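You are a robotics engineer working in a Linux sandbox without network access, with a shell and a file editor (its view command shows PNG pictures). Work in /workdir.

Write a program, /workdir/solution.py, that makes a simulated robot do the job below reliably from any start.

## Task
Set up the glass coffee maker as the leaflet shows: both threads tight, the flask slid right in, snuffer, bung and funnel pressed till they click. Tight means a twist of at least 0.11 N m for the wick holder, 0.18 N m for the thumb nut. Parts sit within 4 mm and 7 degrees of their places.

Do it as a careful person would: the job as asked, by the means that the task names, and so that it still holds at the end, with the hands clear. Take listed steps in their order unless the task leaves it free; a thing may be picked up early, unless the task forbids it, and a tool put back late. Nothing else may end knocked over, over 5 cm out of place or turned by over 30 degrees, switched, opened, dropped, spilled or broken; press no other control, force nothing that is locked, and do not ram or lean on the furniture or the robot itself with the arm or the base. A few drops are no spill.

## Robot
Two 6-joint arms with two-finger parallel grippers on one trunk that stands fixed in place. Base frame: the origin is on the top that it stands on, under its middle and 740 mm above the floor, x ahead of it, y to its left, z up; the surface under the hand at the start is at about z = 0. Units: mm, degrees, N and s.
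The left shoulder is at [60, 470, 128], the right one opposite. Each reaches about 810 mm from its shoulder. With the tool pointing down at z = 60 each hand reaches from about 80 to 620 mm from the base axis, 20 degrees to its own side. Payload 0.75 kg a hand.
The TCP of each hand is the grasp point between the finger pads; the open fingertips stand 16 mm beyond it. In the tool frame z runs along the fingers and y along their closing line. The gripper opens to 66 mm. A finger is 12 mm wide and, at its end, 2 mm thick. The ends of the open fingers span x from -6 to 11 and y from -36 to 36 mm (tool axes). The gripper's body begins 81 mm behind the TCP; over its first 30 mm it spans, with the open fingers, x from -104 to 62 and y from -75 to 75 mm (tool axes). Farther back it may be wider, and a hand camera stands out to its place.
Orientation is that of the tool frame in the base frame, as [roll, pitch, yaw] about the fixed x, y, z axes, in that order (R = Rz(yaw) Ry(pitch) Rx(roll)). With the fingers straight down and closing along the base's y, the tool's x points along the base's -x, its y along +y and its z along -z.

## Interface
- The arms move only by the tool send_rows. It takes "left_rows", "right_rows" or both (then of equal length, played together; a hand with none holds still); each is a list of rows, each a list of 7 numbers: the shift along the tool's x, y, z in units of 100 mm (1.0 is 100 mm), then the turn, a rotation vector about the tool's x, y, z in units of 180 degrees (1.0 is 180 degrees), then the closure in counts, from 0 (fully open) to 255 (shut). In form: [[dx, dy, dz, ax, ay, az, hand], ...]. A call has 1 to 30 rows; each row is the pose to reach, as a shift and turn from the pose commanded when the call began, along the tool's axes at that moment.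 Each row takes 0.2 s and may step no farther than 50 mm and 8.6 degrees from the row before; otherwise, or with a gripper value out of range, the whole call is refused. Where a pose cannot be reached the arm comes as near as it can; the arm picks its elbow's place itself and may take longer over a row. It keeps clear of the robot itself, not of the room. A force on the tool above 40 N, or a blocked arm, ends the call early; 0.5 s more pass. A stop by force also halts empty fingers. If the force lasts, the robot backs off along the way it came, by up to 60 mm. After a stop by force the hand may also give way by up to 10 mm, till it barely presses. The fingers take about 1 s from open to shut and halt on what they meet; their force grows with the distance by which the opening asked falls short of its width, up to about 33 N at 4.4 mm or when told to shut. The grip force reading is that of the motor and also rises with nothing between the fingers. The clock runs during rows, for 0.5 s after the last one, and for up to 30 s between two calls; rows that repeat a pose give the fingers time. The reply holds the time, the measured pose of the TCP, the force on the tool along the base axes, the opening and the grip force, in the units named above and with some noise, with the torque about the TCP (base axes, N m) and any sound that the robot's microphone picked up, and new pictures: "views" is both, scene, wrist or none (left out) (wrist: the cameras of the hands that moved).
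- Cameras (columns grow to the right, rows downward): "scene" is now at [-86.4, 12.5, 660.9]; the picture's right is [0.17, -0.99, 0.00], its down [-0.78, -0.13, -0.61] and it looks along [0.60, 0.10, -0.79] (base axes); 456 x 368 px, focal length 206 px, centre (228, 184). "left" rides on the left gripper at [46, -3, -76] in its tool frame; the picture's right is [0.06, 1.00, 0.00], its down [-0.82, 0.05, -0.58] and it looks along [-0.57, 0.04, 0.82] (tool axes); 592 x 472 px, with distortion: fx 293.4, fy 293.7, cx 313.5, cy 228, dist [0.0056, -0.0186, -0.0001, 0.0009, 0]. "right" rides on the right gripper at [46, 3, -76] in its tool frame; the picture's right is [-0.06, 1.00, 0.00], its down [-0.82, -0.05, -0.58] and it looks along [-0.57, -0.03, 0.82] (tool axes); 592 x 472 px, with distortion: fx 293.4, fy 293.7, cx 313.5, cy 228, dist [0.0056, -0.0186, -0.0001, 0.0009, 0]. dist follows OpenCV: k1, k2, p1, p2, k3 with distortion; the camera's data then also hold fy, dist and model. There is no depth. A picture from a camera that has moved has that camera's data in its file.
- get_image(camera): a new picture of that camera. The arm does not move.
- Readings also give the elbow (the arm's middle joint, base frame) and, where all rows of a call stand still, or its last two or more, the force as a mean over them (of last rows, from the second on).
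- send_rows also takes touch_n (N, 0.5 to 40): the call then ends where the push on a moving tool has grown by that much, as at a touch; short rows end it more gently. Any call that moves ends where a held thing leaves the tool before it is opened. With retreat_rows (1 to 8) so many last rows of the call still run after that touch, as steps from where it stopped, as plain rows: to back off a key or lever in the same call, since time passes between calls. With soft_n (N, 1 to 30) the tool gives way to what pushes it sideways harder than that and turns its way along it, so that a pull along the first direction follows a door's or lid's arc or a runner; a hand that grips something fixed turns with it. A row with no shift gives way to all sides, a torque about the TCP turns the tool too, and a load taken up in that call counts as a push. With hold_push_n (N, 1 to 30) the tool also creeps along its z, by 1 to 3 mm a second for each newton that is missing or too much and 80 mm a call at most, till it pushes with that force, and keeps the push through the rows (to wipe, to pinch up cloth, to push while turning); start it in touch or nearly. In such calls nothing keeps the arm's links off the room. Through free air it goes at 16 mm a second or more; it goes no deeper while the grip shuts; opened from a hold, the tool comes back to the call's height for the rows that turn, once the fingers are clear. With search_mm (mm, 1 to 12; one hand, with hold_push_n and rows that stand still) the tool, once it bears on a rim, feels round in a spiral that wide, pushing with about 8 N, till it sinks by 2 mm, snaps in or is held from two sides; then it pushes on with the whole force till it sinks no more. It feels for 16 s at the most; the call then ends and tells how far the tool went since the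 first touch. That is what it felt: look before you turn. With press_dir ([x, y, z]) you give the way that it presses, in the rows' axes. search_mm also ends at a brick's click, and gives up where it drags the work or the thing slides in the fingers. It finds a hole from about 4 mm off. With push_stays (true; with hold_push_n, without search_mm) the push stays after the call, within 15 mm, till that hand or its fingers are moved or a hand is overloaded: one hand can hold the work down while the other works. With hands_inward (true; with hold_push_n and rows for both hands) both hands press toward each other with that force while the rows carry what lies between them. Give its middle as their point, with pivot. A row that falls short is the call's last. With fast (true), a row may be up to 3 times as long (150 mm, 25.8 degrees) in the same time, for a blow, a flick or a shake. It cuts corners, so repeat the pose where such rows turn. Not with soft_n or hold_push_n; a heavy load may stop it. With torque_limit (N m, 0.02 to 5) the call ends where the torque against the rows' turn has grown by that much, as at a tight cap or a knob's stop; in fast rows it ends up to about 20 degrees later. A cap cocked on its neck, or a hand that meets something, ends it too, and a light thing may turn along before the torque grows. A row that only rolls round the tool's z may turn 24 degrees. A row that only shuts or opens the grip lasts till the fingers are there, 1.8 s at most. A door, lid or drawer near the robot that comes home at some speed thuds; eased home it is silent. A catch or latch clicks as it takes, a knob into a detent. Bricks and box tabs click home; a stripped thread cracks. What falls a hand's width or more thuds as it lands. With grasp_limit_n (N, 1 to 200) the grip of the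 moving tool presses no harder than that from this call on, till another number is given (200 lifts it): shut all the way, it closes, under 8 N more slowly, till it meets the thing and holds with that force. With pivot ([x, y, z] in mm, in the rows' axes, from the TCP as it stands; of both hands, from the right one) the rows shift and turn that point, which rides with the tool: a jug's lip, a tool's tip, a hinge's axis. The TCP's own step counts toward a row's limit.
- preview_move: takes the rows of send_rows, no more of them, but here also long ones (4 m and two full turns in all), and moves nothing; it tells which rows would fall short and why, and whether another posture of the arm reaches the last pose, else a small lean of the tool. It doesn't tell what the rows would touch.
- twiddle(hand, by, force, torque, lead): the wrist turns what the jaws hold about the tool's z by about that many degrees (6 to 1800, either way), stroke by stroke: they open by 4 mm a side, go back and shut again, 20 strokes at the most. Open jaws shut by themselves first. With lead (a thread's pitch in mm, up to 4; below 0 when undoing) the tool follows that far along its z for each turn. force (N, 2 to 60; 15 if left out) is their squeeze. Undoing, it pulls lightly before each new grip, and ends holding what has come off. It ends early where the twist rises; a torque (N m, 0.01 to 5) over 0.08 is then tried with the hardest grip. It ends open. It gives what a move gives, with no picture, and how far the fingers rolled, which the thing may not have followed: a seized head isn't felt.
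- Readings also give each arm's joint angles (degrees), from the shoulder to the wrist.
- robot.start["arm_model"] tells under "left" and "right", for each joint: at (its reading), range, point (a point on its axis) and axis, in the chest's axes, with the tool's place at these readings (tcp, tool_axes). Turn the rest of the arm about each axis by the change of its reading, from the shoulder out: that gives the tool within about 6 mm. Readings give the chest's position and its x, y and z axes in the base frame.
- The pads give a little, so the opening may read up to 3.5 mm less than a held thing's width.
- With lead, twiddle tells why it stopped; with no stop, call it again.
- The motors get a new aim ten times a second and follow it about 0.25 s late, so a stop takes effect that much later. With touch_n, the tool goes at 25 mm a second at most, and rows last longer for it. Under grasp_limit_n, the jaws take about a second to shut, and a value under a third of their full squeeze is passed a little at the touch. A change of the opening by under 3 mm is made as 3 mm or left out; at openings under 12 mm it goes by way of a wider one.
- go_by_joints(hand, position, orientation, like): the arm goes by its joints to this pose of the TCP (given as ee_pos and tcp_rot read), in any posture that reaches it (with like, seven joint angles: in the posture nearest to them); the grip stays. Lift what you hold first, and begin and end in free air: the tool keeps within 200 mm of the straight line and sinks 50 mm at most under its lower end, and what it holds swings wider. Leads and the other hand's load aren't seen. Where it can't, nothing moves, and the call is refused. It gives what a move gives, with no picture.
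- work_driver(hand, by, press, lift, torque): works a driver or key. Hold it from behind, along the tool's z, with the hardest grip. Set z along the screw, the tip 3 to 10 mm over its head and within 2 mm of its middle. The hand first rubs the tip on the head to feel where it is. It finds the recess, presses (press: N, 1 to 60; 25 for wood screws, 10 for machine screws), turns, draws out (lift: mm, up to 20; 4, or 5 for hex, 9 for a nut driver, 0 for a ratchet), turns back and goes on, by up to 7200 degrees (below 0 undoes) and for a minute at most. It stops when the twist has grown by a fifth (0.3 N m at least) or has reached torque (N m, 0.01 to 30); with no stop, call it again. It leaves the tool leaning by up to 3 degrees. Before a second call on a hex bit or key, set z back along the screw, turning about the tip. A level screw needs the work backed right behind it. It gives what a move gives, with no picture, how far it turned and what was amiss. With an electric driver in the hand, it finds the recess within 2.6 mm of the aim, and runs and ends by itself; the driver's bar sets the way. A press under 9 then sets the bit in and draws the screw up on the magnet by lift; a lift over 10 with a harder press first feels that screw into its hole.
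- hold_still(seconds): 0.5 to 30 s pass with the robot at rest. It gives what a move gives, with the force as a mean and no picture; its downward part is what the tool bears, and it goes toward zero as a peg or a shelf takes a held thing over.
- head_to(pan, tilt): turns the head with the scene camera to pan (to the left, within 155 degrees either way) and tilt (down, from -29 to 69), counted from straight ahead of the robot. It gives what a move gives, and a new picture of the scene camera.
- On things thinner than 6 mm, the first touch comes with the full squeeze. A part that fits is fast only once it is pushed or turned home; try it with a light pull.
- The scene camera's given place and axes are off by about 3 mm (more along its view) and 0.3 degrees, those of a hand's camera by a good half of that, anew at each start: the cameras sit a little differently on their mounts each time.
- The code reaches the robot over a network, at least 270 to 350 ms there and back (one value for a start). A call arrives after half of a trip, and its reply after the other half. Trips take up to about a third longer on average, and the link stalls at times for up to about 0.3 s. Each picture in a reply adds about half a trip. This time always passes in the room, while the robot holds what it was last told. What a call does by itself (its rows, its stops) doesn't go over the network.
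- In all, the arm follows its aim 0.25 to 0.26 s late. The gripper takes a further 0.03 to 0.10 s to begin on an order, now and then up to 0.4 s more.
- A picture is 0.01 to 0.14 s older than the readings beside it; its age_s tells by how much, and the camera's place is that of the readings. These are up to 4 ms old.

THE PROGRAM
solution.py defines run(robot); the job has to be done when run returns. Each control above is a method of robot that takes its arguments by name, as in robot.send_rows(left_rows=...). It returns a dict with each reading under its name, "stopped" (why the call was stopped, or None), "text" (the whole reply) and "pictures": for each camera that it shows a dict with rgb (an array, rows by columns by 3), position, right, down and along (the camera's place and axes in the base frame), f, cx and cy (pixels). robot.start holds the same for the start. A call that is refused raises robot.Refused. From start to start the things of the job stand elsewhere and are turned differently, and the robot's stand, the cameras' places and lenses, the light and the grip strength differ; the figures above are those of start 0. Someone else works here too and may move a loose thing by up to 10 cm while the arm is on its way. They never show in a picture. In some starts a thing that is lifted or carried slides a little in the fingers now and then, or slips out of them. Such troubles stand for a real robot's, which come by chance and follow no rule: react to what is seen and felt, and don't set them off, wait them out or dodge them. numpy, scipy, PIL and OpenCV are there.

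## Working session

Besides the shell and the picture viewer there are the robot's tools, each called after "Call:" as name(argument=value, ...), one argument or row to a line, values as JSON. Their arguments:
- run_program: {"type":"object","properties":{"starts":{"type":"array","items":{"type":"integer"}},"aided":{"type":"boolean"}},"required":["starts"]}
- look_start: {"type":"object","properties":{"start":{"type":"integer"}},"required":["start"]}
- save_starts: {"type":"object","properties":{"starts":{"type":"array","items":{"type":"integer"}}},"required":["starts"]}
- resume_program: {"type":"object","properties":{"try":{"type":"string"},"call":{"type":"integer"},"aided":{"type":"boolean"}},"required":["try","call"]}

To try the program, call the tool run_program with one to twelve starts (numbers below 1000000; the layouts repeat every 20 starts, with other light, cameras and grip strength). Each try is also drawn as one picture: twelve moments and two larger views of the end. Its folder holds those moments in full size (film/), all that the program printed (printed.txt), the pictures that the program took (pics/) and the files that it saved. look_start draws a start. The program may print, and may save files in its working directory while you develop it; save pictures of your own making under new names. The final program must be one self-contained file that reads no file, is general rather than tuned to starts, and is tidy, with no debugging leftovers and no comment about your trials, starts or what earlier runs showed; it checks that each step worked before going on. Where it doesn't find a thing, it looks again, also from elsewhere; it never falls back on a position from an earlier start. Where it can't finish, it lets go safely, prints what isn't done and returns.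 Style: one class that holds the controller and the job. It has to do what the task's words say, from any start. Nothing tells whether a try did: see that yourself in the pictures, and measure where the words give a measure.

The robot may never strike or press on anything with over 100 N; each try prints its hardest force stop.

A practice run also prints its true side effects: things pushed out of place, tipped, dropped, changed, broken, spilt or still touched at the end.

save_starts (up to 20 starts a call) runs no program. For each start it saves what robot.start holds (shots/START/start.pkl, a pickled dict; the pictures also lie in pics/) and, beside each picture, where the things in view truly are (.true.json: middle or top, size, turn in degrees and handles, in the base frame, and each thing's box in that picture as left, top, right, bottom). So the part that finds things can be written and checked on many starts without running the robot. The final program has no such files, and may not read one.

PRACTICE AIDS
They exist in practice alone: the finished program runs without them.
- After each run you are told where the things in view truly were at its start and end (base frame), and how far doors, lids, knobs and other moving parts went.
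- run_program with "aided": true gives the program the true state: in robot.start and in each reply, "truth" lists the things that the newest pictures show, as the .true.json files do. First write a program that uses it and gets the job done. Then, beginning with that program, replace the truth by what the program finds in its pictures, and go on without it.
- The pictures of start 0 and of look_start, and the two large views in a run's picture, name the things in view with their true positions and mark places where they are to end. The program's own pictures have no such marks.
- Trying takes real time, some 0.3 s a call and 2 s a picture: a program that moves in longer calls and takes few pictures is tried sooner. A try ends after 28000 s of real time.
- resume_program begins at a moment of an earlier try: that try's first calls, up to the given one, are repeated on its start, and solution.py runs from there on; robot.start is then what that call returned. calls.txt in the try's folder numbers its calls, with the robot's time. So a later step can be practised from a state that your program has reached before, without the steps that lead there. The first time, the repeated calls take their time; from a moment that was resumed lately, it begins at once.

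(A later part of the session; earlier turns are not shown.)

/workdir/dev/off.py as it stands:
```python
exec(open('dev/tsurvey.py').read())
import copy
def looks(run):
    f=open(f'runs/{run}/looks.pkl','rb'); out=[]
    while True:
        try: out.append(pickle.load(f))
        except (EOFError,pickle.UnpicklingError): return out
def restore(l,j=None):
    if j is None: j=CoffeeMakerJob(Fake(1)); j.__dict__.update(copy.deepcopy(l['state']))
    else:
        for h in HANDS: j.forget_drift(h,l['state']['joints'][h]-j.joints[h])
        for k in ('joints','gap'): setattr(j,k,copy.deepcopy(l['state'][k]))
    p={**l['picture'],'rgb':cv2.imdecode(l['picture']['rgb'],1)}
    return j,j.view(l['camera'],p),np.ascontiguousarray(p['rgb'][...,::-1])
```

```bash
cd /workdir && W=165 ./lg 054_start35 125 215 "misfit|went|stand|burner|wick|funnel|flask|bung|lid|thumb|bracket|filter" | grep -v "inch" | cut -c1-165 | head -80
```

```text
125 t297 install/fetch r n20 p[ 273.5 -211.6 98.9] F[ 0.2 -0.7 0.2] T[-0.02 0.08 0.01] g0.0
!!! the snuffer slipped out of the fingers ['step', 'install', 'fetch', 'go_to_best', 'go_to_best', 'follow', 'drive', 'send', 'send', 'send', 'mind_load']
=== install snuffer call 125 t297 wall 332 cpu 63
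126 t302 seek/haunts/park r n20 p[ 385.1 -404.3 408.2] F[-3. -1.2 -4.7] T[ 0.02 -0.05 0.02] g0.0
127 LOOK 35 scene install/seek/haunts
 lost ['snuffer'] found []
128 t308 install/seek/overlook/grip r n1 p[ 384.8 -404.7 408.9] F[-2.7 0.7 -2.9] T[-0.03 -0.02 -0.01] g65.7
129 t313 seek/overlook/peer r n18 p[ 340.9 -226. 191.2] F[ 0.7 -0.3 0.2] T[ 0.02 -0.07 -0.01] g65.7
130 LOOK 36 right seek/overlook/peer
 lost ['snuffer'] found []
131 t324 seek/overlook/peer r n29 p[ 135.7 -202.7 219.9] F[1.1 1.2 0.4] T[-0.03 0.02 0.02] g65.7
132 LOOK 37 right seek/overlook/peer
 lost ['snuffer'] found []
133 t334 seek/overlook/peer r n16 p[ 87.2 -192.3 218.8] F[ 0.8 0.9 -0.3] T[-0.07 -0.05 -0.02] g65.7
134 LOOK 38 right seek/overlook/peer
 snuffer ok n41 fit0.72 ev26 chi0 d378 mv[ 0.3 0.3 -0.1 0.2 1.4 0.1] err[ 0.2 1. -0.2] tilt 90.4/90
 lost ['snuffer'] found ['snuffer']
135 t346 seek/overlook/peer r n30 p[ 270.4 -342.1 78.7] F[1. 0.2 1.3] T[-0.01 0.06 0.05] g65.7
136 t348 seek/overlook/peer r n3 p[ 270.4 -342.2 78.5] F[1.6 0.5 0.3] T[0.01 0.06 0.02] g65.7
137 LOOK 39 right seek/overlook/peer
 lost ['snuffer'] found []
138 t358 seek/overlook/park r n26 p[ 384.5 -413.5 407.6] F[-2.4 -0.9 -4.5] T[ 0. -0.06 -0.01] g65.7
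139 t365 seek/overlook/peer l n30 p[263.9 97.3 216.9] F[-3.3 3.5 -2.3] T[0.01 0.04 0.02] g66.0
140 t368 seek/overlook/peer l n11 p[205.9 52.2 180.7] F[-0.9 1.3 -1. ] T[-0.03 -0.07 0.01] g66.0
141 LOOK 40 left seek/overlook/peer
 lost ['snuffer'] found []
142 t381 seek/overlook/park l n30 p[382.8 355.9 371.2] F[-0.7 -0.2 -3.2] T[-0.04 -0.06 -0.07] g66.0
143 t384 seek/overlook/park l n11 p[380.3 417.7 407.3] F[-0.1 0.9 -0.2] T[-0.01 -0.06 -0.11] g66.0
144 t390 seek/overlook/peer r n26 p[ 155.8 -200.7 202.2] F[1.1 2.5 1.1] T[-0.02 0.04 0.02] g65.7
145 LOOK 41 right seek/overlook/peer
 lost ['snuffer'] found []
146 t402 seek/overlook/peer r n22 p[ 80.9 -116.4 246.4] F[-0.5 -1.9 -1.7] T[0.02 0.01 0.01] g65.7
147 LOOK 42 right seek/overlook/peer
 lost ['snuffer'] found []
148 t413 seek/overlook/peer r n27 p[ 246.5 -278.4 183.4] F[-2.5 -1.3 -1.3] T[ 0.06 -0.04 -0.05] g65.7
149 LOOK 43 right seek/overlook/peer
 snuffer ok n61 fit0.50 ev33 chi0 d283 mv[ 0.2 0.1 -0.2 0.9 0.2 0. ] err[ 0.9 4.1 -0.1] tilt 90.1/90
 lost ['snuffer'] found ['snuffer']
150 t423 seek/overlook/peer r n30 p[ 264.7 -303.8 82.1] F[0.8 0.3 2. ] T[-0.03 0.06 -0.06] g65.7
151 t426 seek/overlook/peer r n9 p[ 266. -305.8 70.7] F[0.3 0. 0.5] T[ 0.02 -0.01 -0.06] g65.7
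152 LOOK 44 right seek/overlook/peer
 snuffer ok n143 fit0.62 ev32 chi5 d150 mv[-7.3 2.8 -0.1 0.1 -0.2 -0. ] err[1.6 2.1 1.9] tilt 89.8/90
 lost ['snuffer'] found ['snuffer']
153 t431 fetch/pick/go_over/grip r n1 p[ 266. -305.9 70.8] F[-0.3 -1.3 0.3] T[0.06 0.03 0.03] g41.7
154 t437 fetch/pick/go_over r n24 p[ 308.7 -346.6 76.2] F[ 0. -0.6 -1.3] T[ 0.03 -0.03 -0.03] g41.7
155 LOOK 45 right fetch/pick/confirm
 snuffer ok n91 fit0.62 ev33 chi2 d165 mv[-0.3 -0.9 0.8 0.9 0.4 -0.1] err[2. 1.2 1.3] tilt 90.0/90
156 t440 fetch/pick/glide r n10 p[ 293.6 -351.3 34.6] F[0.3 0. 0.3] T[-0.01 0.05 0. ] g41.7
157 LOOK 46 right fetch/pick/confirm
 snuffer ok n121 fit0.56 ev32 chi1 d120 mv[-1. 0.2 0.3 0.5 0.8 0.1] err[2. 1.3 1.6] tilt 90.3/90
164 t450 fetch/pick/shut_on/grip r n1 p[ 285.9 -353.7 14.1] F[1.1 0.5 2. ] T[ 0.04 -0.06 0.03] g16.7
165 t453 fetch/pick/glide r n10 p[ 284.8 -353.5 54.5] F[0.1 0.2 0.4] T[-0.01 0. -0.01] g16.7
166 LOOK 47 right fetch/pick/check_load
 snuffer ok n67 fit0.58 ev26 chi1 d99 mv[-1.2 -0.1 -0.6 -0.1 2.8 -0. ] err[2.4 0.6 2.6] tilt 92.7/90
167 t461 install/fetch r n30 p[ 171.1 -109.8 95.3] F[-2.5 -3.3 0.2] T[-0.04 -0.05 -0.03] g16.7
168 t464 install/fetch r n10 p[128. -78.2 102.3] F[ 1.2 0.5 -1. ] T[-0.07 0.01 0.05] g16.7
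169 LOOK 48 right <module>/install/check_load
 snuffer ok n68 fit0.59 ev23 chi1 d99 mv[ 0.3 0.1 -0.5 0.4 1.5 0.1] err[ 2.9 -0. 2.9] tilt 1.0/177
170 t472 line_up/watch/peer l n26 p[124.3 37.5 165.6] F[ 0.9 -0.1 -1.1] T[-0.06 -0.02 0.01] g66.0
171 LOOK 49 left line_up/watch/peer
172 t476 insert/line_up/glide r n6 p[126.5 -77.9 87.6] F[-0.4 -0.5 -1.2] T[ 0.1 -0.03 -0.03] g16.7
176 LOOK 50 right install/insert/line_up
 snuffer ok n78 fit0.55 ev24 chi4 d101 mv[ 1.5 -0.1 -0.8 0.6 2.7 -0. ] err[1.8 0.5 2.3] tilt 1.8/176
177 LOOK 51 left install/insert/line_up
178 t488 line_up/watch/peer l n13 p[113.6 -5.2 136.1] F[ 0.7 -0.6 0.3] T[ 0.08 0. -0.05] g66.0
179 LOOK 52 left line_up/watch/peer
 snuffer ok n54 fit0.76 ev18 chi3 d185 mv[ 2.3 -2.4 2.2 -1. -6.7 -0.1] SLID1 err[0.7 1. 2.1] tilt 4.4/176
180 t492 insert/line_up/glide r n6 p[129.4 -77.8 90.8] F[ 0.9 0.2 -0.3] T[ 0.01 -0.01 -0.08] g16.7
186 LOOK 53 right install/insert/line_up
 snuffer ok n69 fit0.61 ev25 chi3 d99 mv[-1.7 0.1 0.3 0.8 2.8 -0. ] err[1.1 0.3 2.3] tilt 1.7/180
187 LOOK 54 left install/insert/line_up
 snuffer ok n39 fit0.80 ev17 chi1 d186 mv[ 0.3 -1.1 0.8 -0.2 -1.1 -0.1] err[1.1 1.3 2.3] tilt 1.2/180
193 t510 install/insert/press r n4 p[129.8 -76.8 79.6] F[-0.6 -2.4 0. ] T[-0.04 -0.04 0.03] g16.7
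194 LOOK 55 right <module>/install/insert
 snuffer ok n69 fit0.65 ev26 chi1 d99 mv[-1.5 0.1 0.3 0.4 1.6 -0. ] err[1.4 0.4 2.2] tilt 1.4/179
195 LOOK 56 left <module>/install/insert
 snuffer ok n41 fit0.81 ev16 chi1 d186 mv[ 1.5 -2.3 1.7 -0.4 -3.4 -0. ] SLID1 err[1. 0.4 2.2] tilt 1.9/179
196 t517 insert/back_out/glide r n7 p[130.1 -75.3 90.2] F[-1.5 -1.2 -1.2] T[ 0.09 -0.01 0.01] g16.7
197 t525 line_up/watch/peer l n30 p[230.2 31.2 105.3] F[-4.5 3.2 0.5] T[0.03 0.03 0.06] g66.0
198 t526 line_up/watch/peer l n4 p[230.5 31.1 104.9] F[ 2.3 -1.9 -0.9] T[ 0.01 0.06 -0.05] g66.0
```

```bash
cd /workdir && W=165 ./lg 054_start29 112 230 "misfit|went|stand|burner|wick|funnel|flask|bung|lid|thumb|bracket|filter" | grep -E "snuffer|set_down|lower|shut_on" | cut -c1-165 | head -50
```

```text
!!! the snuffer slipped out of the fingers ['step', 'install', 'fetch', 'go_to_best', 'go_to_best', 'follow', 'drive', 'send', 'send', 'send', 'mind_load']
=== install snuffer call 112 t256 wall 298 cpu 57
 lost ['snuffer', 'thumb nut'] found []
 lost ['snuffer', 'thumb nut'] found []
 snuffer ok n73 fit0.62 ev29 chi1 d324 mv[ 0.3 1.1 -0.1 2.3 -2.2 0.1] err[-472.6 286.5 0.2] tilt 89.3/90
 lost ['snuffer', 'thumb nut'] found ['snuffer']
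 lost ['snuffer', 'thumb nut'] found []
 lost ['snuffer', 'thumb nut'] found []
 lost ['snuffer', 'thumb nut'] found []
 lost ['snuffer', 'thumb nut'] found []
 lost ['snuffer', 'thumb nut'] found []
 lost ['snuffer', 'thumb nut'] found []
 lost ['snuffer', 'thumb nut'] found []
 lost ['snuffer', 'thumb nut'] found []
 snuffer ok n54 fit0.50 ev35 chi0 d303 mv[ 0.8 -1. -2.1 -0.4 -0.9 0.1] err[ 2.7 1.6 -0.2] tilt 0.0/90
 lost ['snuffer', 'thumb nut'] found ['thumb nut', 'snuffer']
 snuffer ok n91 fit0.57 ev28 chi0 d160 mv[-1.3 -0.2 0.2 0.1 -0.2 0. ] err[5. 0.6 0.4] tilt 89.9/90
 lost ['snuffer'] found ['snuffer']
 snuffer ok n84 fit0.60 ev34 chi1 d166 mv[-2.1 -0. 0.4 0.1 1.6 -0. ] err[5.1 0.6 0.6] tilt 90.5/90
 snuffer ok n127 fit0.48 ev28 chi1 d117 mv[-2.2 0.1 0. -0. 1.1 0. ] err[5.1 0.7 1.2] tilt 90.8/90
162 t458 fetch/pick/shut_on/grip r n1 p[ 365.7 -272.5 19.4] F[0.1 0.2 2.4] T[-0.09 0.01 0. ] g16.8
 snuffer ok n66 fit0.52 ev19 chi2 d96 mv[-1.7 -0.1 0.6 0.1 5.1 -0.1] err[4.4 1.1 1.9] tilt 95.3/90
165 t479 install/fetch/set_down r n30 p[ 42.6 -100.2 71. ] F[ 1.2 -1.9 1.1] T[-0.06 0.06 0.01] g16.8
166 t480 install/fetch/set_down r n1 p[ 42.6 -99.8 71.3] F[-0.5 2.3 -0.5] T[-0.03 0.02 -0.04] g16.8
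167 t483 set_down/lower/glide r n9 p[ 43.6 -102.8 33. ] F[-1. 1.2 -0.8] T[0.01 0.07 0.01] g16.8
168 t484 set_down/lower/feed/inch r n2 p[ 42.9 -102.1 29.3] F[ 0.1 -1.5 1. ] T[ 0. 0. -0.08] g16.8
169 t485 set_down/lower/feed/inch r n2 p[ 42.8 -101.9 27.3] F[-1.3 0.4 2.5] T[-0.05 -0.05 -0.04] g16.8
170 t486 set_down/lower/feed/inch r n2 p[ 43.3 -102.3 24.9] F[-1.4 -0.9 0.6] T[-0.08 -0.02 -0.03] g16.8
171 t488 set_down/lower/feed/inch r n2 p[ 43.3 -102. 24.1] F[ 1.2 -4. 3.7] T[-0.08 -0.04 -0.03] g16.8
172 t489 set_down/lower/feed/inch r n2 p[ 43.2 -101.5 24. ] F[ 0.1 -1.7 6.6] T[-0.01 0.01 -0.04] g16.8
173 t490 set_down/lower/feed/inch r n2 p[ 43.1 -101.5 23.8] F[ 1.9 -3. 12.4] T[ 0.12 -0.05 0.02] g16.8
174 t491 set_down/lower/feed/inch r n2 p[ 43.1 -101.4 23.8] F[ 1.7 -2.8 10.8] T[ 0.07 -0.08 0.03] g16.8
175 t493 fetch/set_down/lower/press r n4 p[ 43.2 -101.2 24. ] F[-1.6 0.6 -1.7] T[ 0.02 -0.06 -0.01] g16.8
176 t494 fetch/set_down/lower/grip r n1 p[ 43.1 -100.8 24.1] F[-1.8 1.7 -1.4] T[-0.05 -0.05 -0.02] g41.8
177 t498 set_down/lower/glide r n12 p[ 18.4 -110.6 82. ] F[-0.6 -0.6 -0.2] T[ 0. -0.08 0. ] g41.8
178 LOOK 46 right fetch/set_down/lower
 snuffer ok n114 fit0.74 ev45 chi9 d146 mv[-2.9 -1. 4. 0.2 -0.3 0. ] err[7.2 3. 0. ] tilt 0.0/180
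 lost ['bung', 'snuffer'] found ['snuffer']
 snuffer ok n94 fit0.81 ev38 chi19 d172 mv[-3.9 -1.2 2.5 0.6 0. -0.1] err[4.3 1.9 0.6] tilt 0.0/180
 snuffer ok n130 fit0.74 ev34 chi2 d127 mv[-0.5 -0.3 0.7 0.4 0. -0.1] err[4. 1.5 0.7] tilt 0.0/180
189 t525 fetch/pick/shut_on/grip r n1 p[ 51.3 -101.3 26.4] F[-0.8 -2. 0.5] T[-0.05 0.02 -0.04] g16.6
 snuffer ok n61 fit0.80 ev11 chi0 d107 mv[-0.2 0.7 1.1 0.7 0.4 -0. ] err[3.8 1.4 1.9] tilt 1.0/180
 snuffer ok n61 fit0.92 ev15 chi0 d107 mv[ 0. -0. 0.2 -0.9 -0.4 0. ] err[4.4 0.6 2.1] tilt 0.9/179
 snuffer ok n80 fit0.86 ev19 chi1 d185 mv[ 0.9 0.5 -0.1 -0.1 -1. 0.1] err[4.6 0.5 1.8] tilt 1.0/179
 snuffer ok n61 fit0.87 ev21 chi0 d107 mv[-0.1 0.1 0.5 0.1 0.3 -0. ] err[3.6 0.1 1.4] tilt 0.3/180
 snuffer ok n34 fit0.75 ev5 chi2 d183 mv[-1.3 -0.2 -0.2 0.5 -0.6 0.3] err[3.7 0.1 2.1] tilt 0.4/180
 snuffer ok n61 fit0.86 ev19 chi0 d107 mv[-0.1 0. 0.4 -0.1 0.5 -0. ] err[ 4. -0.1 1.7] tilt 0.8/179
 snuffer ok n32 fit0.73 ev5 chi0 d184 mv[ 0. -0.2 -0.1 -0.3 -0.4 -0.2] err[3.9 0.2 1.6] tilt 0.9/179
 snuffer ok n30 fit0.87 ev12 chi0 d182 mv[ 0.8 0.8 -0.3 0.4 -0.5 0.1] err[4.2 0.2 1.9] tilt 0.2/179
 snuffer ok n61 fit0.84 ev20 chi0 d107 mv[-0. 0.2 0.5 -0.1 0. 0. ] err[4. 0.1 1.8] tilt 0.2/180
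```

```bash
cd /workdir && cat dev/t48.py; sed -n 140,150p src/b_shapes.py; sed -n 1,198p src/c_vision.py
```

```text
"""t48.py NAME RUN:call,... : crops round the true place of a part"""
exec(open('dev/off.py').read())
name=eval(sys.argv[1]); ims=[]
for s in sys.argv[2:]:
    run,ns=s.split(':'); L=looks(run.replace('_','_start'))
    for n in ns.split(','):
        truth=None
        for l in L:
            for t in l['truth'] or []:
                if TN.get(t['name'])==name: truth=t
            if l['call']>=int(n): break
        j,v,im=restore(l); c=moved(inv(j.pose(v.camera)),np.array(truth['centre'])); px=project(v,c); w=int(np.clip(2.6*SPAN[name]*v.focal[0]/norm(c)+30,50,400))
        o=np.clip(px-w/2,0,[im.shape[1]-w,im.shape[0]-w]).astype(int); a=cv2.resize(im[o[1]:o[1]+w,o[0]:o[0]+w],(260,260),interpolation=cv2.INTER_CUBIC)
        a=np.ascontiguousarray(a[::-1,::-1]); cv2.putText(a,f"{run}:{n} d{norm(c):.0f} t{truth['tilt']} {px.round().astype(int)}",(2,12),0,.38,(255,255,255),1); ims.append(a)
mosaic(ims,5)
        solid("steel", [(0, 193.9), (2.4, 193.9), (2.4, 207), (0, 207)], frame=POST)],
    BURNER: [solid("copper", [(0, 0), (25.8, 0), (25.8, 22), (22.5, 24.7), (17, 26), (10.9, 26), (10.9, 36),
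                              (7.85, 36), (7.85, 26), (0, 26)])],
    WICK: [
        solid("brass", [(0, 10), (11.6, 10), (11.6, 0), (15.3, 0), (15.3, 14.8), (4.6, 14.8), (4.6, 21.6), (0, 21.6)]),
        solid("white", [(0, 21.6), (3.3, 21.6), (3.3, 27), (0, 27)])],
    SNUFFER: [solid("steel", [(6.3, 14), (6.3, 0), (9, 0), (9, 15.3), (5, 17.4), (0, 18), (0, 14)]),
              solid("dark", [(0, 1.2), (5.4, 1.2), (5.4, 14), (0, 14)])],
    NUT: [solid("brass", [(0, 12), (3, 12), (3, 0), (9, 0), (9, 13.3), (13.9, 13.3), (13.9, 22.7), (0, 23)])],
    BUNG: [solid("red", [(7, 0), (14.8, 0), (14.8, 13.9), (20.7, 13.9), (20.7, 23.8), (8.7, 23.8), (7, 21.8)])],
    FLASK: [


# --------------------------------------------------------------- pictures

# Colours as logarithms of green, red over green and green over blue, less those of the table's wood.
PAINTS = {
    "table": [(0, 0, 0), (-0.25, 0.02, 0.04)],
    "wood": [(-0.1, 0, -0.02), (-0.45, 0.08, 0.08)],
    "steel": [(0.15, -0.18, -0.36), (-0.25, -0.15, -0.3), (-0.55, -0.04, -0.12)],
    "white": [(0.2, -0.18, -0.33), (-0.1, -0.12, -0.22)],
    "dark": [(-0.65, -0.16, -0.34), (-1.0, -0.12, -0.28), (-0.9, -0.02, -0.08), (-1.4, -0.08, -0.22)],
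    "glass": [(-0.22, -0.1, -0.1)],
    "brass": [(-0.45, 0.05, 0.26), (-0.7, 0.1, 0.45), (-0.8, 0.18, 0.55), (-0.15, 0.0, 0.2), (0.3, -0.18, -0.2)],
    "copper": [(-0.3, 0.22, -0.02), (-0.7, 0.28, 0.08), (-1.0, 0.4, 0.28), (-1.1, 0.25, 0.05)],
    "red": [(-0.5, 0.42, -0.2), (-0.9, 0.55, -0.12), (-1.3, 0.6, -0.1)],
}
PAINT_SPREAD = np.array([0.22, 0.05, 0.1], np.float32)
TO_HUES = np.array([[0, 1, 0], [1, -1, 0], [0, 1, -1]], np.float32)
UNCOVERED = 1e4
FINGERTIP_LINES = [((-1.5, 33, 16), (10.2, 0, 0)), ((-1.5, 33, 16), (-4.3, 0, -25)), ((8.8, 34, 16), (5.9, 7.1, -25))]


def lens_pose(picture):
    pose = shift(picture["position"])
    pose[:3, :3] = Rotation.from_matrix(np.array([picture[axis] for axis in ("right", "down", "along")]).T).as_matrix()
    return pose


def view_of(camera, picture):
    """A picture with its colours and edge directions worked out."""
    sharp = cv2.GaussianBlur(picture["rgb"].astype(np.float32), (0, 0), 0.7)
    tone = np.log(sharp + 25)
    across, down = (cv2.Sobel(tone, cv2.CV_32F, *order) / 8 for order in ((1, 0), (0, 1)))
    grain = np.dstack([(across ** 2 - down ** 2).sum(2), 2 * (across * down).sum(2)])
    grain /= (norm(grain) + 0.03 ** 2)[..., None]
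    return SimpleNamespace(
        camera=camera, sharp=sharp, hues=tone @ TO_HUES.T, paints={},
        grain=cv2.GaussianBlur(grain, (0, 0), 0.8).view(np.complex64)[..., 0],
        focal=np.array([picture["f"], picture.get("fy", picture["f"])]), centre=(picture["cx"], picture["cy"]),
        bend=picture.get("dist", np.zeros(5)), cover=np.full(sharp.shape[:2], UNCOVERED, np.float32), wood=None)


def project(view, points):
    """The pixels of points that are given in the camera's frame."""
    depth = np.maximum(points[..., 2], 1)
    x, y = points[..., 0] / depth, points[..., 1] / depth
    k1, k2, p1, p2, _ = view.bend
    square = np.minimum(x * x + y * y, 2.2)
    swell = 1 + square * (k1 + square * k2) + 2 * (p1 * np.clip(y, -2, 2) + p2 * np.clip(x, -2, 2))
    return np.stack([x * swell + p2 * square, y * swell + p1 * square], -1) * view.focal + view.centre


def cells_of(view, points):
    """Row and column of each point, and whether it shows there, in front of the robot."""
    rows, columns = view.cover.shape
    pixels = np.clip(project(view, points) + 0.5, 0, [columns - 1, rows - 1]).astype(int)
    cells = pixels[..., 1], pixels[..., 0]
    return cells, view.cover[cells] > points[..., 2]


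def cover_with(view, pieces, balls, blur):
    """Note at each pixel how near the robot comes, from convex pieces and balls in the camera's frame."""
    balls = balls[balls[:, 2] > balls[:, 3] + 5]
    ring = np.array(arc(0, 0, 1, 0, 360, 13))
    toward = unit(balls[:, :3])
    right = unit(np.cross(toward, [0, 1, 0.01]))
    hoops = balls[:, None, :3] + balls[:, 3, None, None] * (ring @ np.stack([right, np.cross(toward, right)], 1))
    shapes = [(piece[:, 2].mean() - 4, piece) for piece in pieces if piece[:, 2].max() > 5]
    for depth, corners in sorted(shapes + list(zip(balls[:, 2] - balls[:, 3], hoops)), key=lambda shape: -shape[0]):
        pixels = np.clip(project(view, corners), -9000, 9000).round().astype(np.int32)
        cv2.fillConvexPoly(view.cover, cv2.convexHull(pixels), float(depth))
    view.cover[[0, -1]] = view.cover[:, [0, -1]] = -UNCOVERED
    view.cover = cv2.erode(view.cover, cv2.getStructuringElement(cv2.MORPH_ELLIPSE, (2 * blur + 1,) * 2))


def likeness(view, paint):
    """For each pixel, how sure it is that it shows this paint."""
    if paint not in view.paints:
        scaled = (view.hues - view.wood) / PAINT_SPREAD

        def near(colours):
            return sum(np.exp(-0.5 * cv2.transform((scaled - np.float32(colour) / PAINT_SPREAD) ** 2, np.ones((1, 3))))
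                       for colour in colours)
        own = near(PAINTS[paint])
        view.paints[paint] = own / (own + 0.03 + (paint not in ("table", "wood")) * 2 * near(PAINTS["table"]))
    return view.paints[paint]


def colour_match(view, spots, paints):
    """How well spots in the camera's frame show their paints; those out of sight count for nothing."""
    (rows, columns), shown = cells_of(view, spots)
    total = 0
    for paint in set(paints):
        own = paints == paint
        total = total + ((likeness(view, paint)[rows[..., own], columns[..., own]] - 0.3) * shown[..., own]).sum(-1)
    return total / max(len(paints), 1)


def evidence(view, model, poses):
    """How strongly the picture speaks for each of some poses of a model."""
    across = (poses[:, 0, :3] + 1j * poses[:, 1, :3]) @ model.normals.T
    cells, shown = cells_of(view, carry(poses, model.points))
    edges = (((view.grain[cells] * across.conj() / across).real - 0.2) * shown).sum(-1) / max(len(model.points), 8)
    return 50 * edges + 25 * colour_match(view, carry(poses, model.spots), model.paints)


def search(view, model, prior, spread, random):
    """The pose near a prior that the picture speaks for best, by rounds of trying many and keeping the best."""
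    values, vectors = np.linalg.eigh(spread)
    root = vectors * np.sqrt(np.maximum(values, 0))
    pixels = project(view, carry(prior @ nudge(np.vstack([np.zeros(6), root.T])), model.points))
    sways = np.median(norm(pixels[1:] - pixels[0]), 1)
    tried = np.zeros((1, 6))
    width = 1.3
    while width * norm(sways) > 0.9:
        count = int(np.clip(12 * (width * norm(sways)) ** 1.5, 100, 1500))
        tried = np.vstack([tried, tried[random.integers(len(tried), size=count)]
                           + random.normal(size=(count, 6)) * width])
        scores = evidence(view, model, prior @ nudge(tried @ root.T)) - 0.5 * norm(tried) ** 2
        tried = tried[np.argsort(-scores)[:count // 50 + 2]]
        width *= 0.4
    return prior @ nudge(root @ tried[0])


def find_edges(view, pixels, across, reach):
    """Along the line through each pixel, the offset of the likeliest edge and its contrast."""
    offsets = np.arange(-reach - 1, reach + 1.01, 0.5)
    lines = pixels[:, None] + offsets[:, None] * across[:, None]
    profile = sum(cv2.remap(view.sharp, np.float32(lines + aside * across[:, None, ::-1] * [-1, 1]), None,
                            cv2.INTER_CUBIC, borderMode=cv2.BORDER_REPLICATE) for aside in (-1, 0, 1)) / 3
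    slope = norm(profile[:, 2:] - profile[:, :-2])
    before, at, after = slope[:, :-2], slope[:, 1:-1], slope[:, 2:]
    contrast = at / (profile[:, 2:-2].mean(2) + 25) * (at > before) * (at >= after)
    best = np.arange(len(pixels)), (contrast / (contrast + 0.05) * np.exp(-(offsets[2:-2] / reach) ** 2)).argmax(1)
    refinement = np.clip((before - after)[best] / np.minimum((before - 2 * at + after)[best], -1e-6), -1, 1) / 4
    return offsets[2:-2][best[1]] + refinement, contrast[best]


def snap(view, model, pose, prior, spread):
    """Lay a model's edges onto the picture's; gives the pose, what the picture tells of it and how well it fits."""
    for reach in (4, 3, 2):
        points, normals = carry(pose, model.points), model.normals @ pose[:3, :3].T
        cells, shown = cells_of(view, points)
        across = unit(normals[:, :2])
        offsets, contrast = find_edges(view, project(view, points), across, reach)
        slope = np.c_[model.normals, np.radians(np.cross(model.points, model.normals))]
        slope *= (view.focal[0] / np.maximum(points[:, 2] * norm(normals[:, :2]), 1))[:, None]
        strayed, step = six_of(inv(prior) @ pose), np.zeros(6)
        for _ in range(4):
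            misses = offsets - slope @ step
            fitting = shown * contrast ** 2 / (contrast ** 2 + 0.035 ** 2) / (1 + (misses / (0.35 * reach)) ** 2)
            grasp = slope.T @ (slope * fitting[:, None])
            pull = slope.T @ (fitting * offsets)
            step = spread @ np.linalg.solve(np.eye(6) + grasp @ spread, pull + grasp @ strayed) - strayed
        pose = pose @ nudge(step)
    return SimpleNamespace(pose=pose, weight=grasp, pull=pull - grasp @ step, shown=shown.sum(),
                           fit=fitting.sum() / max(shown.sum(), 1))


def fingertip_model(eye):
    """The outline of the open fingers' ends, as seen from a point."""
    starts, ways = np.moveaxis(np.vstack([FINGERTIP_LINES, np.multiply(FINGERTIP_LINES, [1, -1, 1])]), 1, 0)
    points = (starts + np.linspace(0.1, 0.9, 16)[:, None, None] * ways).reshape(-1, 3)
    return SimpleNamespace(points=points, normals=unit(np.cross(np.tile(ways, (16, 1)), points - eye)),
                           spots=np.zeros((0, 3)), paints=np.array([]))


def plan_points(pitch=5.0):
    """A grid on the table's plane, all round the robot."""
    return np.mgrid[-700:701:pitch, -400:801:pitch, :1].transpose(1, 2, 3, 0)[:, :, 0, [1, 0, 2]]


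def prism(corners, apex=(0, 0, 1e9)):
    """The planes (outward normal, offset) that rise from round some points of the table, straight up or to an apex."""
    corners = cv2.convexHull(np.float32(corners)[:, :2].copy())[:, 0].astype(float)
    corners = np.c_[corners, np.zeros(len(corners))]
    normals = unit(np.cross(np.roll(corners, -1, 0) - corners, apex - corners))
    return np.c_[normals, (normals * corners).sum(1)]


def wedge(hidden, eye, height):
    """The ends and slopes of a ridged thing that hides just these points of the table from an eye."""
    corners, middle = cv2.boxPoints(cv2.minAreaRect(np.float32(hidden[:, :2]))), hidden.mean(0) + height * UP
    walls, sightlines = prism(corners), prism(corners, eye)
    far = (walls[:, :3] @ (middle - eye)).argmax()
    away, ends = walls[far, :3], walls[[far - 1, far - 3], :3]
    ridge = middle - away * beyond(sightlines[[far]], middle) / (away @ sightlines[far, :3])
    foot = hidden[(hidden - middle) @ away < 0]
    return np.vstack([np.c_[ends, (foot @ ends.T).max(0) + 6], sightlines[far],
                      prism(corners, ridge)[far - 2] + [0, 0, 0, 25]])


def beyond(planes, points):
    """How far points lie outside a convex body, from its nearest face or edge."""
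    heights = points @ planes[:, :3].T - planes[:, 3]
    height, cosines = heights.max(-1), (planes[:, :3] @ planes[:, :3].T)[heights.argmax(-1)]
    aside = ((heights - height[..., None] * cosines) / np.sqrt(np.maximum(1 - cosines ** 2, 1e-3))).max(-1)
    return np.where(height > 0, np.hypot(height, aside), height)
```

```bash
cd /workdir && python3 dev/t48.py SNUFFER 054_29:178,180,182,191,194 054_24:123,125,134,140,147 054_35:137,152,157,166,179 054_29:155,157,164,200,205 2>&1 | tail -3
```

```text
(no output)
```

View /workdir/pics/a.png

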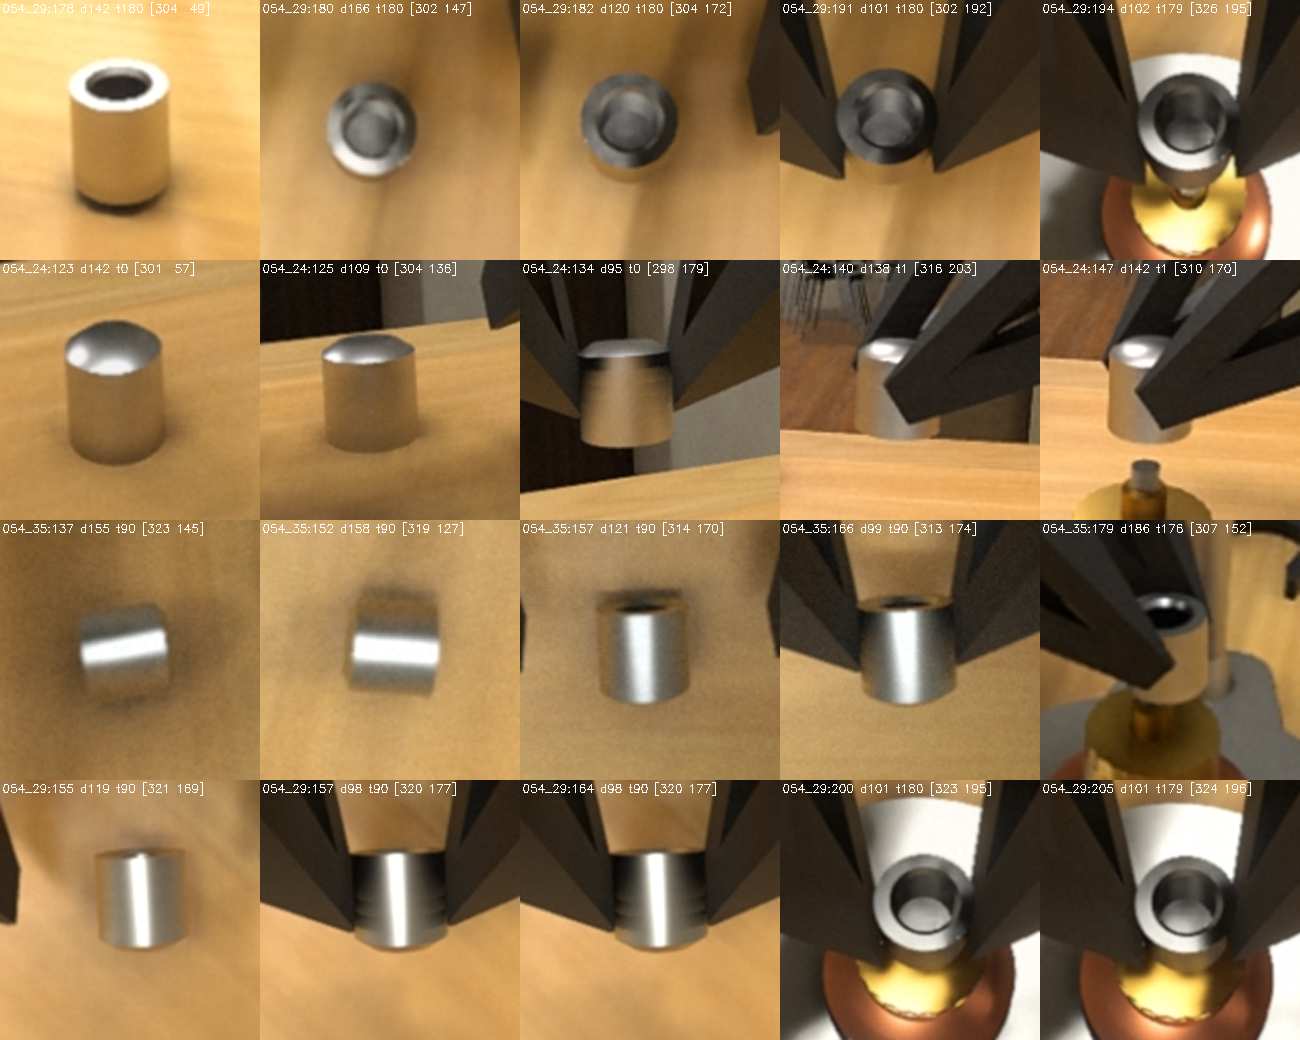

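```bash
cd /workdir && sed -n 1,135p src/b_shapes.py; cat dev/t40.py dev/off.py
```

```text
# ----------------------------------------------------------------- shapes

STAND, BURNER, WICK, SNUFFER = "stand", "burner", "wick holder", "snuffer"
BRACKET, NUT, FLASK, BUNG = "bracket", "thumb nut", "flask", "bung"
FUNNEL, ROD, LID, RACK, FULL_RACK = "funnel", "filter rod", "lid", "funnel holder", "holder with funnel and rod"
THINGS = (STAND, BURNER, WICK, SNUFFER, BRACKET, NUT, FLASK, BUNG, FUNNEL, ROD, LID, RACK)
POST = shift(-72, 0, 0)
FIELD_SCALE, FIELD_RIM = 3, 12


def solid(paint, outline, heights=None, frame=np.eye(4)):
    """A body turned from an (r, z) outline or, with heights, drawn up from an (x, y) outline."""
    outline = np.array(outline, float)
    drawn = outline.copy()
    if heights is None:
        drawn[drawn[:, 0] == 0, 0] = -FIELD_RIM
    corner = drawn.min(0) - FIELD_RIM
    size = np.ceil((drawn.max(0) + FIELD_RIM - corner) * FIELD_SCALE).astype(int)
    inside = np.zeros(size[::-1], np.uint8)
    cv2.fillPoly(inside, [np.round((drawn - corner) * FIELD_SCALE).astype(np.int32)], 1)
    field = cv2.distanceTransform(1 - inside, cv2.DIST_L2, 5) - cv2.distanceTransform(inside, cv2.DIST_L2, 5)
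    return SimpleNamespace(paint=paint, outline=outline, heights=heights, frame=frame, unframe=inv(frame),
                           corner=corner, field=field.T / FIELD_SCALE)


def box(paint, xs, ys, zs):
    return solid(paint, [(xs[0], ys[0]), (xs[1], ys[0]), (xs[1], ys[1]), (xs[0], ys[1])], zs)


def placed(solids, pose):
    return [SimpleNamespace(**{**vars(body), "frame": pose @ body.frame, "unframe": body.unframe @ inv(pose)})
            for body in solids]


def arc(x, y, radius, start, end, count):
    angles = np.radians(np.linspace(start, end, count))
    return list(zip(x + radius * np.cos(angles), y + radius * np.sin(angles)))


def mirrored(half):
    return half + [(x, -y) for x, y in half[::-1]]


def distance_to(solids, points):
    """Signed distance from points to a shape; a solid painted None is a hole in those before it."""
    distance = np.full(points.shape[:-1], np.inf)
    for body in solids:
        local = points @ body.unframe[:3, :3].T + body.unframe[:3, 3]
        flat = local[..., :2] if body.heights else np.stack([norm(local[..., :2]), local[..., 2]], -1)
        cell = (flat - body.corner) * FIELD_SCALE
        nearest = np.clip(cell, 0, np.array(body.field.shape) - 1)
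        index = np.rint(nearest).astype(int)
        gap = body.field[index[..., 0], index[..., 1]] + norm(cell - nearest) / FIELD_SCALE
        if body.heights:
            beyond = np.maximum(body.heights[0] - local[..., 2], local[..., 2] - body.heights[1])
            gap = np.hypot(np.maximum(gap, 0), np.maximum(beyond, 0)) + np.minimum(np.maximum(gap, beyond), 0)
        distance = np.minimum(distance, gap) if body.paint else np.maximum(distance, -gap)
    return distance


def rim_points(outline, step):
    """Points along a closed outline, with the outward normals."""
    sides = np.roll(outline, -1, 0) - outline
    ends = np.cumsum(norm(sides))
    along = np.arange(step / 2, ends[-1], step)
    side = np.searchsorted(ends, along)
    forward = unit(sides[side])
    return outline[side] + sides[side] + (along - ends[side])[:, None] * forward, forward[:, ::-1] * [1, -1]


@cache
def skin(name, step):
    """Evenly spread points on a thing's surface, with their normals and paints."""
    points, normals, paints = [], [], []
    for body in filter(lambda body: body.paint, SHAPES[name]):
        rim, outward = rim_points(body.outline, step)
        if body.heights:
            low, high = body.heights
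            levels = np.linspace(low, high, 2 * int((high - low) / step + 1) + 1)[1::2]
            rows = [(*at, z, *out, 0) for at, out in zip(rim, outward) for z in levels]
            stride = max(1, round(step * FIELD_SCALE))
            grid = np.argwhere(body.field[::stride, ::stride] < -0.5) * stride / FIELD_SCALE + body.corner
            rows += [(*at, z, 0, 0, out) for at in grid for z, out in ((low, -1), (high, 1))]
        else:
            rows = [(r * c, r * s, z, nr * c, nr * s, nz) for (r, z), (nr, nz) in zip(rim, outward) if r > 0.1
                    for c, s in arc(0, 0, 1, z * 40, z * 40 + 360, int(6.3 * r / step) + 3)[1:]]
        rows = np.array(rows).reshape(-1, 6)
        points.append(carry(body.frame, rows[:, :3]))
        normals.append(rows[:, 3:] @ body.frame[:3, :3].T)
        paints += [body.paint] * len(rows)
    return np.vstack(points), np.vstack(normals), np.array(paints)


def spread_out(points, count):
    """Some of the points, each as far as may be from those before it."""
    chosen = [points[norm(points).argmax()]]
    while len(chosen) < count:
        chosen.append(points[cdist(points, chosen).min(1).argmax()])
    return np.array(chosen)


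def contour(solids, eye, step):
    """Points on a shape's edges and silhouettes, each with the normal of the plane through its edge and the eye."""
    points, tangents = [], []
    for body in solids:
        viewpoint = moved(body.unframe, eye)
        sides = unit(np.roll(body.outline, -1, 0) - body.outline)
        sharp = (sides * np.roll(sides, 1, 0)).sum(1) < 0.88
        rim, outward = rim_points(body.outline, step)
        if body.heights:
            facing = ((viewpoint[:2] - body.outline) * sides[:, ::-1]) @ [1, -1] > 0
            rows = [(*at, z, -out[1], out[0], 0) for at, out in zip(rim, outward) for z in body.heights]
            rows += [(*at, z, 0, 0, 1) for at in body.outline[sharp | (facing != np.roll(facing, 1))]
                     for z in np.arange(body.heights[0] + step / 2, body.heights[1], step)]
        else:
            rows = [(r * c, r * s, z, -s, c, 0) for r, z in body.outline[sharp] if r > 1
                    for c, s in arc(0, 0, 1, 0, 360, int(6.3 * r / step) + 5)[1:]]
            bearing, distance = np.arctan2(viewpoint[1], viewpoint[0]), norm(viewpoint[:2])
            for (r, z), (nr, nz) in zip(rim, outward):
                reach = r * nr - nz * (viewpoint[2] - z)
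                if r > 0.5 and abs(reach) < abs(nr) * distance:
                    rows += [(r * np.cos(angle), r * np.sin(angle), z, -nz * np.cos(angle), -nz * np.sin(angle), nr)
                             for angle in bearing + np.arccos(reach / nr / distance) * np.array([-1, 1])]
        rows = np.array(rows).reshape(-1, 6)
        points.append(carry(body.frame, rows[:, :3]))
        tangents.append(rows[:, 3:] @ body.frame[:3, :3].T)
    points = np.vstack(points)
    return points, unit(np.cross(np.vstack(tangents), points - eye))


SHAPES = {
    STAND: [
        solid("steel", mirrored(arc(0, 0, 62, 2, 156.3, 40) + [(-88, 16.7), (-92, 11.7)]), (0, 11.7)),
"""t40.py NAME RUN A B : seek a tumbled part afresh in each look of these calls"""
exec(open('dev/off.py').read())
name=eval(sys.argv[1]); run=sys.argv[2].replace('_','_start'); A,B=map(int,sys.argv[3:5]); truth=None
def mid(n,P): return moved(P,(SKINS[n].min(0)+SKINS[n].max(0))/2*[n in ANGULAR,0,1])
for l in looks(run):
    for t in l['truth'] or []:
        if TN.get(t['name'])==name: truth=t
    if not A<=l['call']<=B: continue
    j,v,im=restore(l); j.lose(name); j.lost={name}; t0=time.time()
    for n in THINGS:
        if n!=name and j.pose(n)[2,3]>-100 and l['camera']!='scene' and cells_of(v,carry(j.within(v.camera,n),HULLS[n]))[1].any(): j.sight(v,n)
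    f=[j.judge(v,name,s,2,1,j.neighbours(name,s)) for s in j.seats(name)]
    j.blot(v,filter(j.known,THINGS)); f+=j.candidates(v,name,reach_for(v,name)); f.sort(key=lambda x:-x[0])
    print(l['call'],l['camera'],f"d{norm(j.pose(v.camera)[:3,3]-truth['centre']):.0f} true tilt {truth['tilt']}",' | '.join(f"{s:.0f} {(mid(name,P)-truth['centre']).round().astype(int)} {lean_of(P):.0f}" for s,P in f[:4]),f'{time.time()-t0:.1f}s')
exec(open('dev/tsurvey.py').read())
import copy
def looks(run):
    f=open(f'runs/{run}/looks.pkl','rb'); out=[]
    while True:
        try: out.append(pickle.load(f))
        except (EOFError,pickle.UnpicklingError): return out
def restore(l,j=None):
    if j is None: j=CoffeeMakerJob(Fake(1)); j.__dict__.update(copy.deepcopy(l['state']))
    else:
        for h in HANDS: j.forget_drift(h,l['state']['joints'][h]-j.joints[h])
        for k in ('joints','gap'): setattr(j,k,copy.deepcopy(l['state'][k]))
    p={**l['picture'],'rgb':cv2.imdecode(l['picture']['rgb'],1)}
    return j,j.view(l['camera'],p),np.ascontiguousarray(p['rgb'][...,::-1])
```

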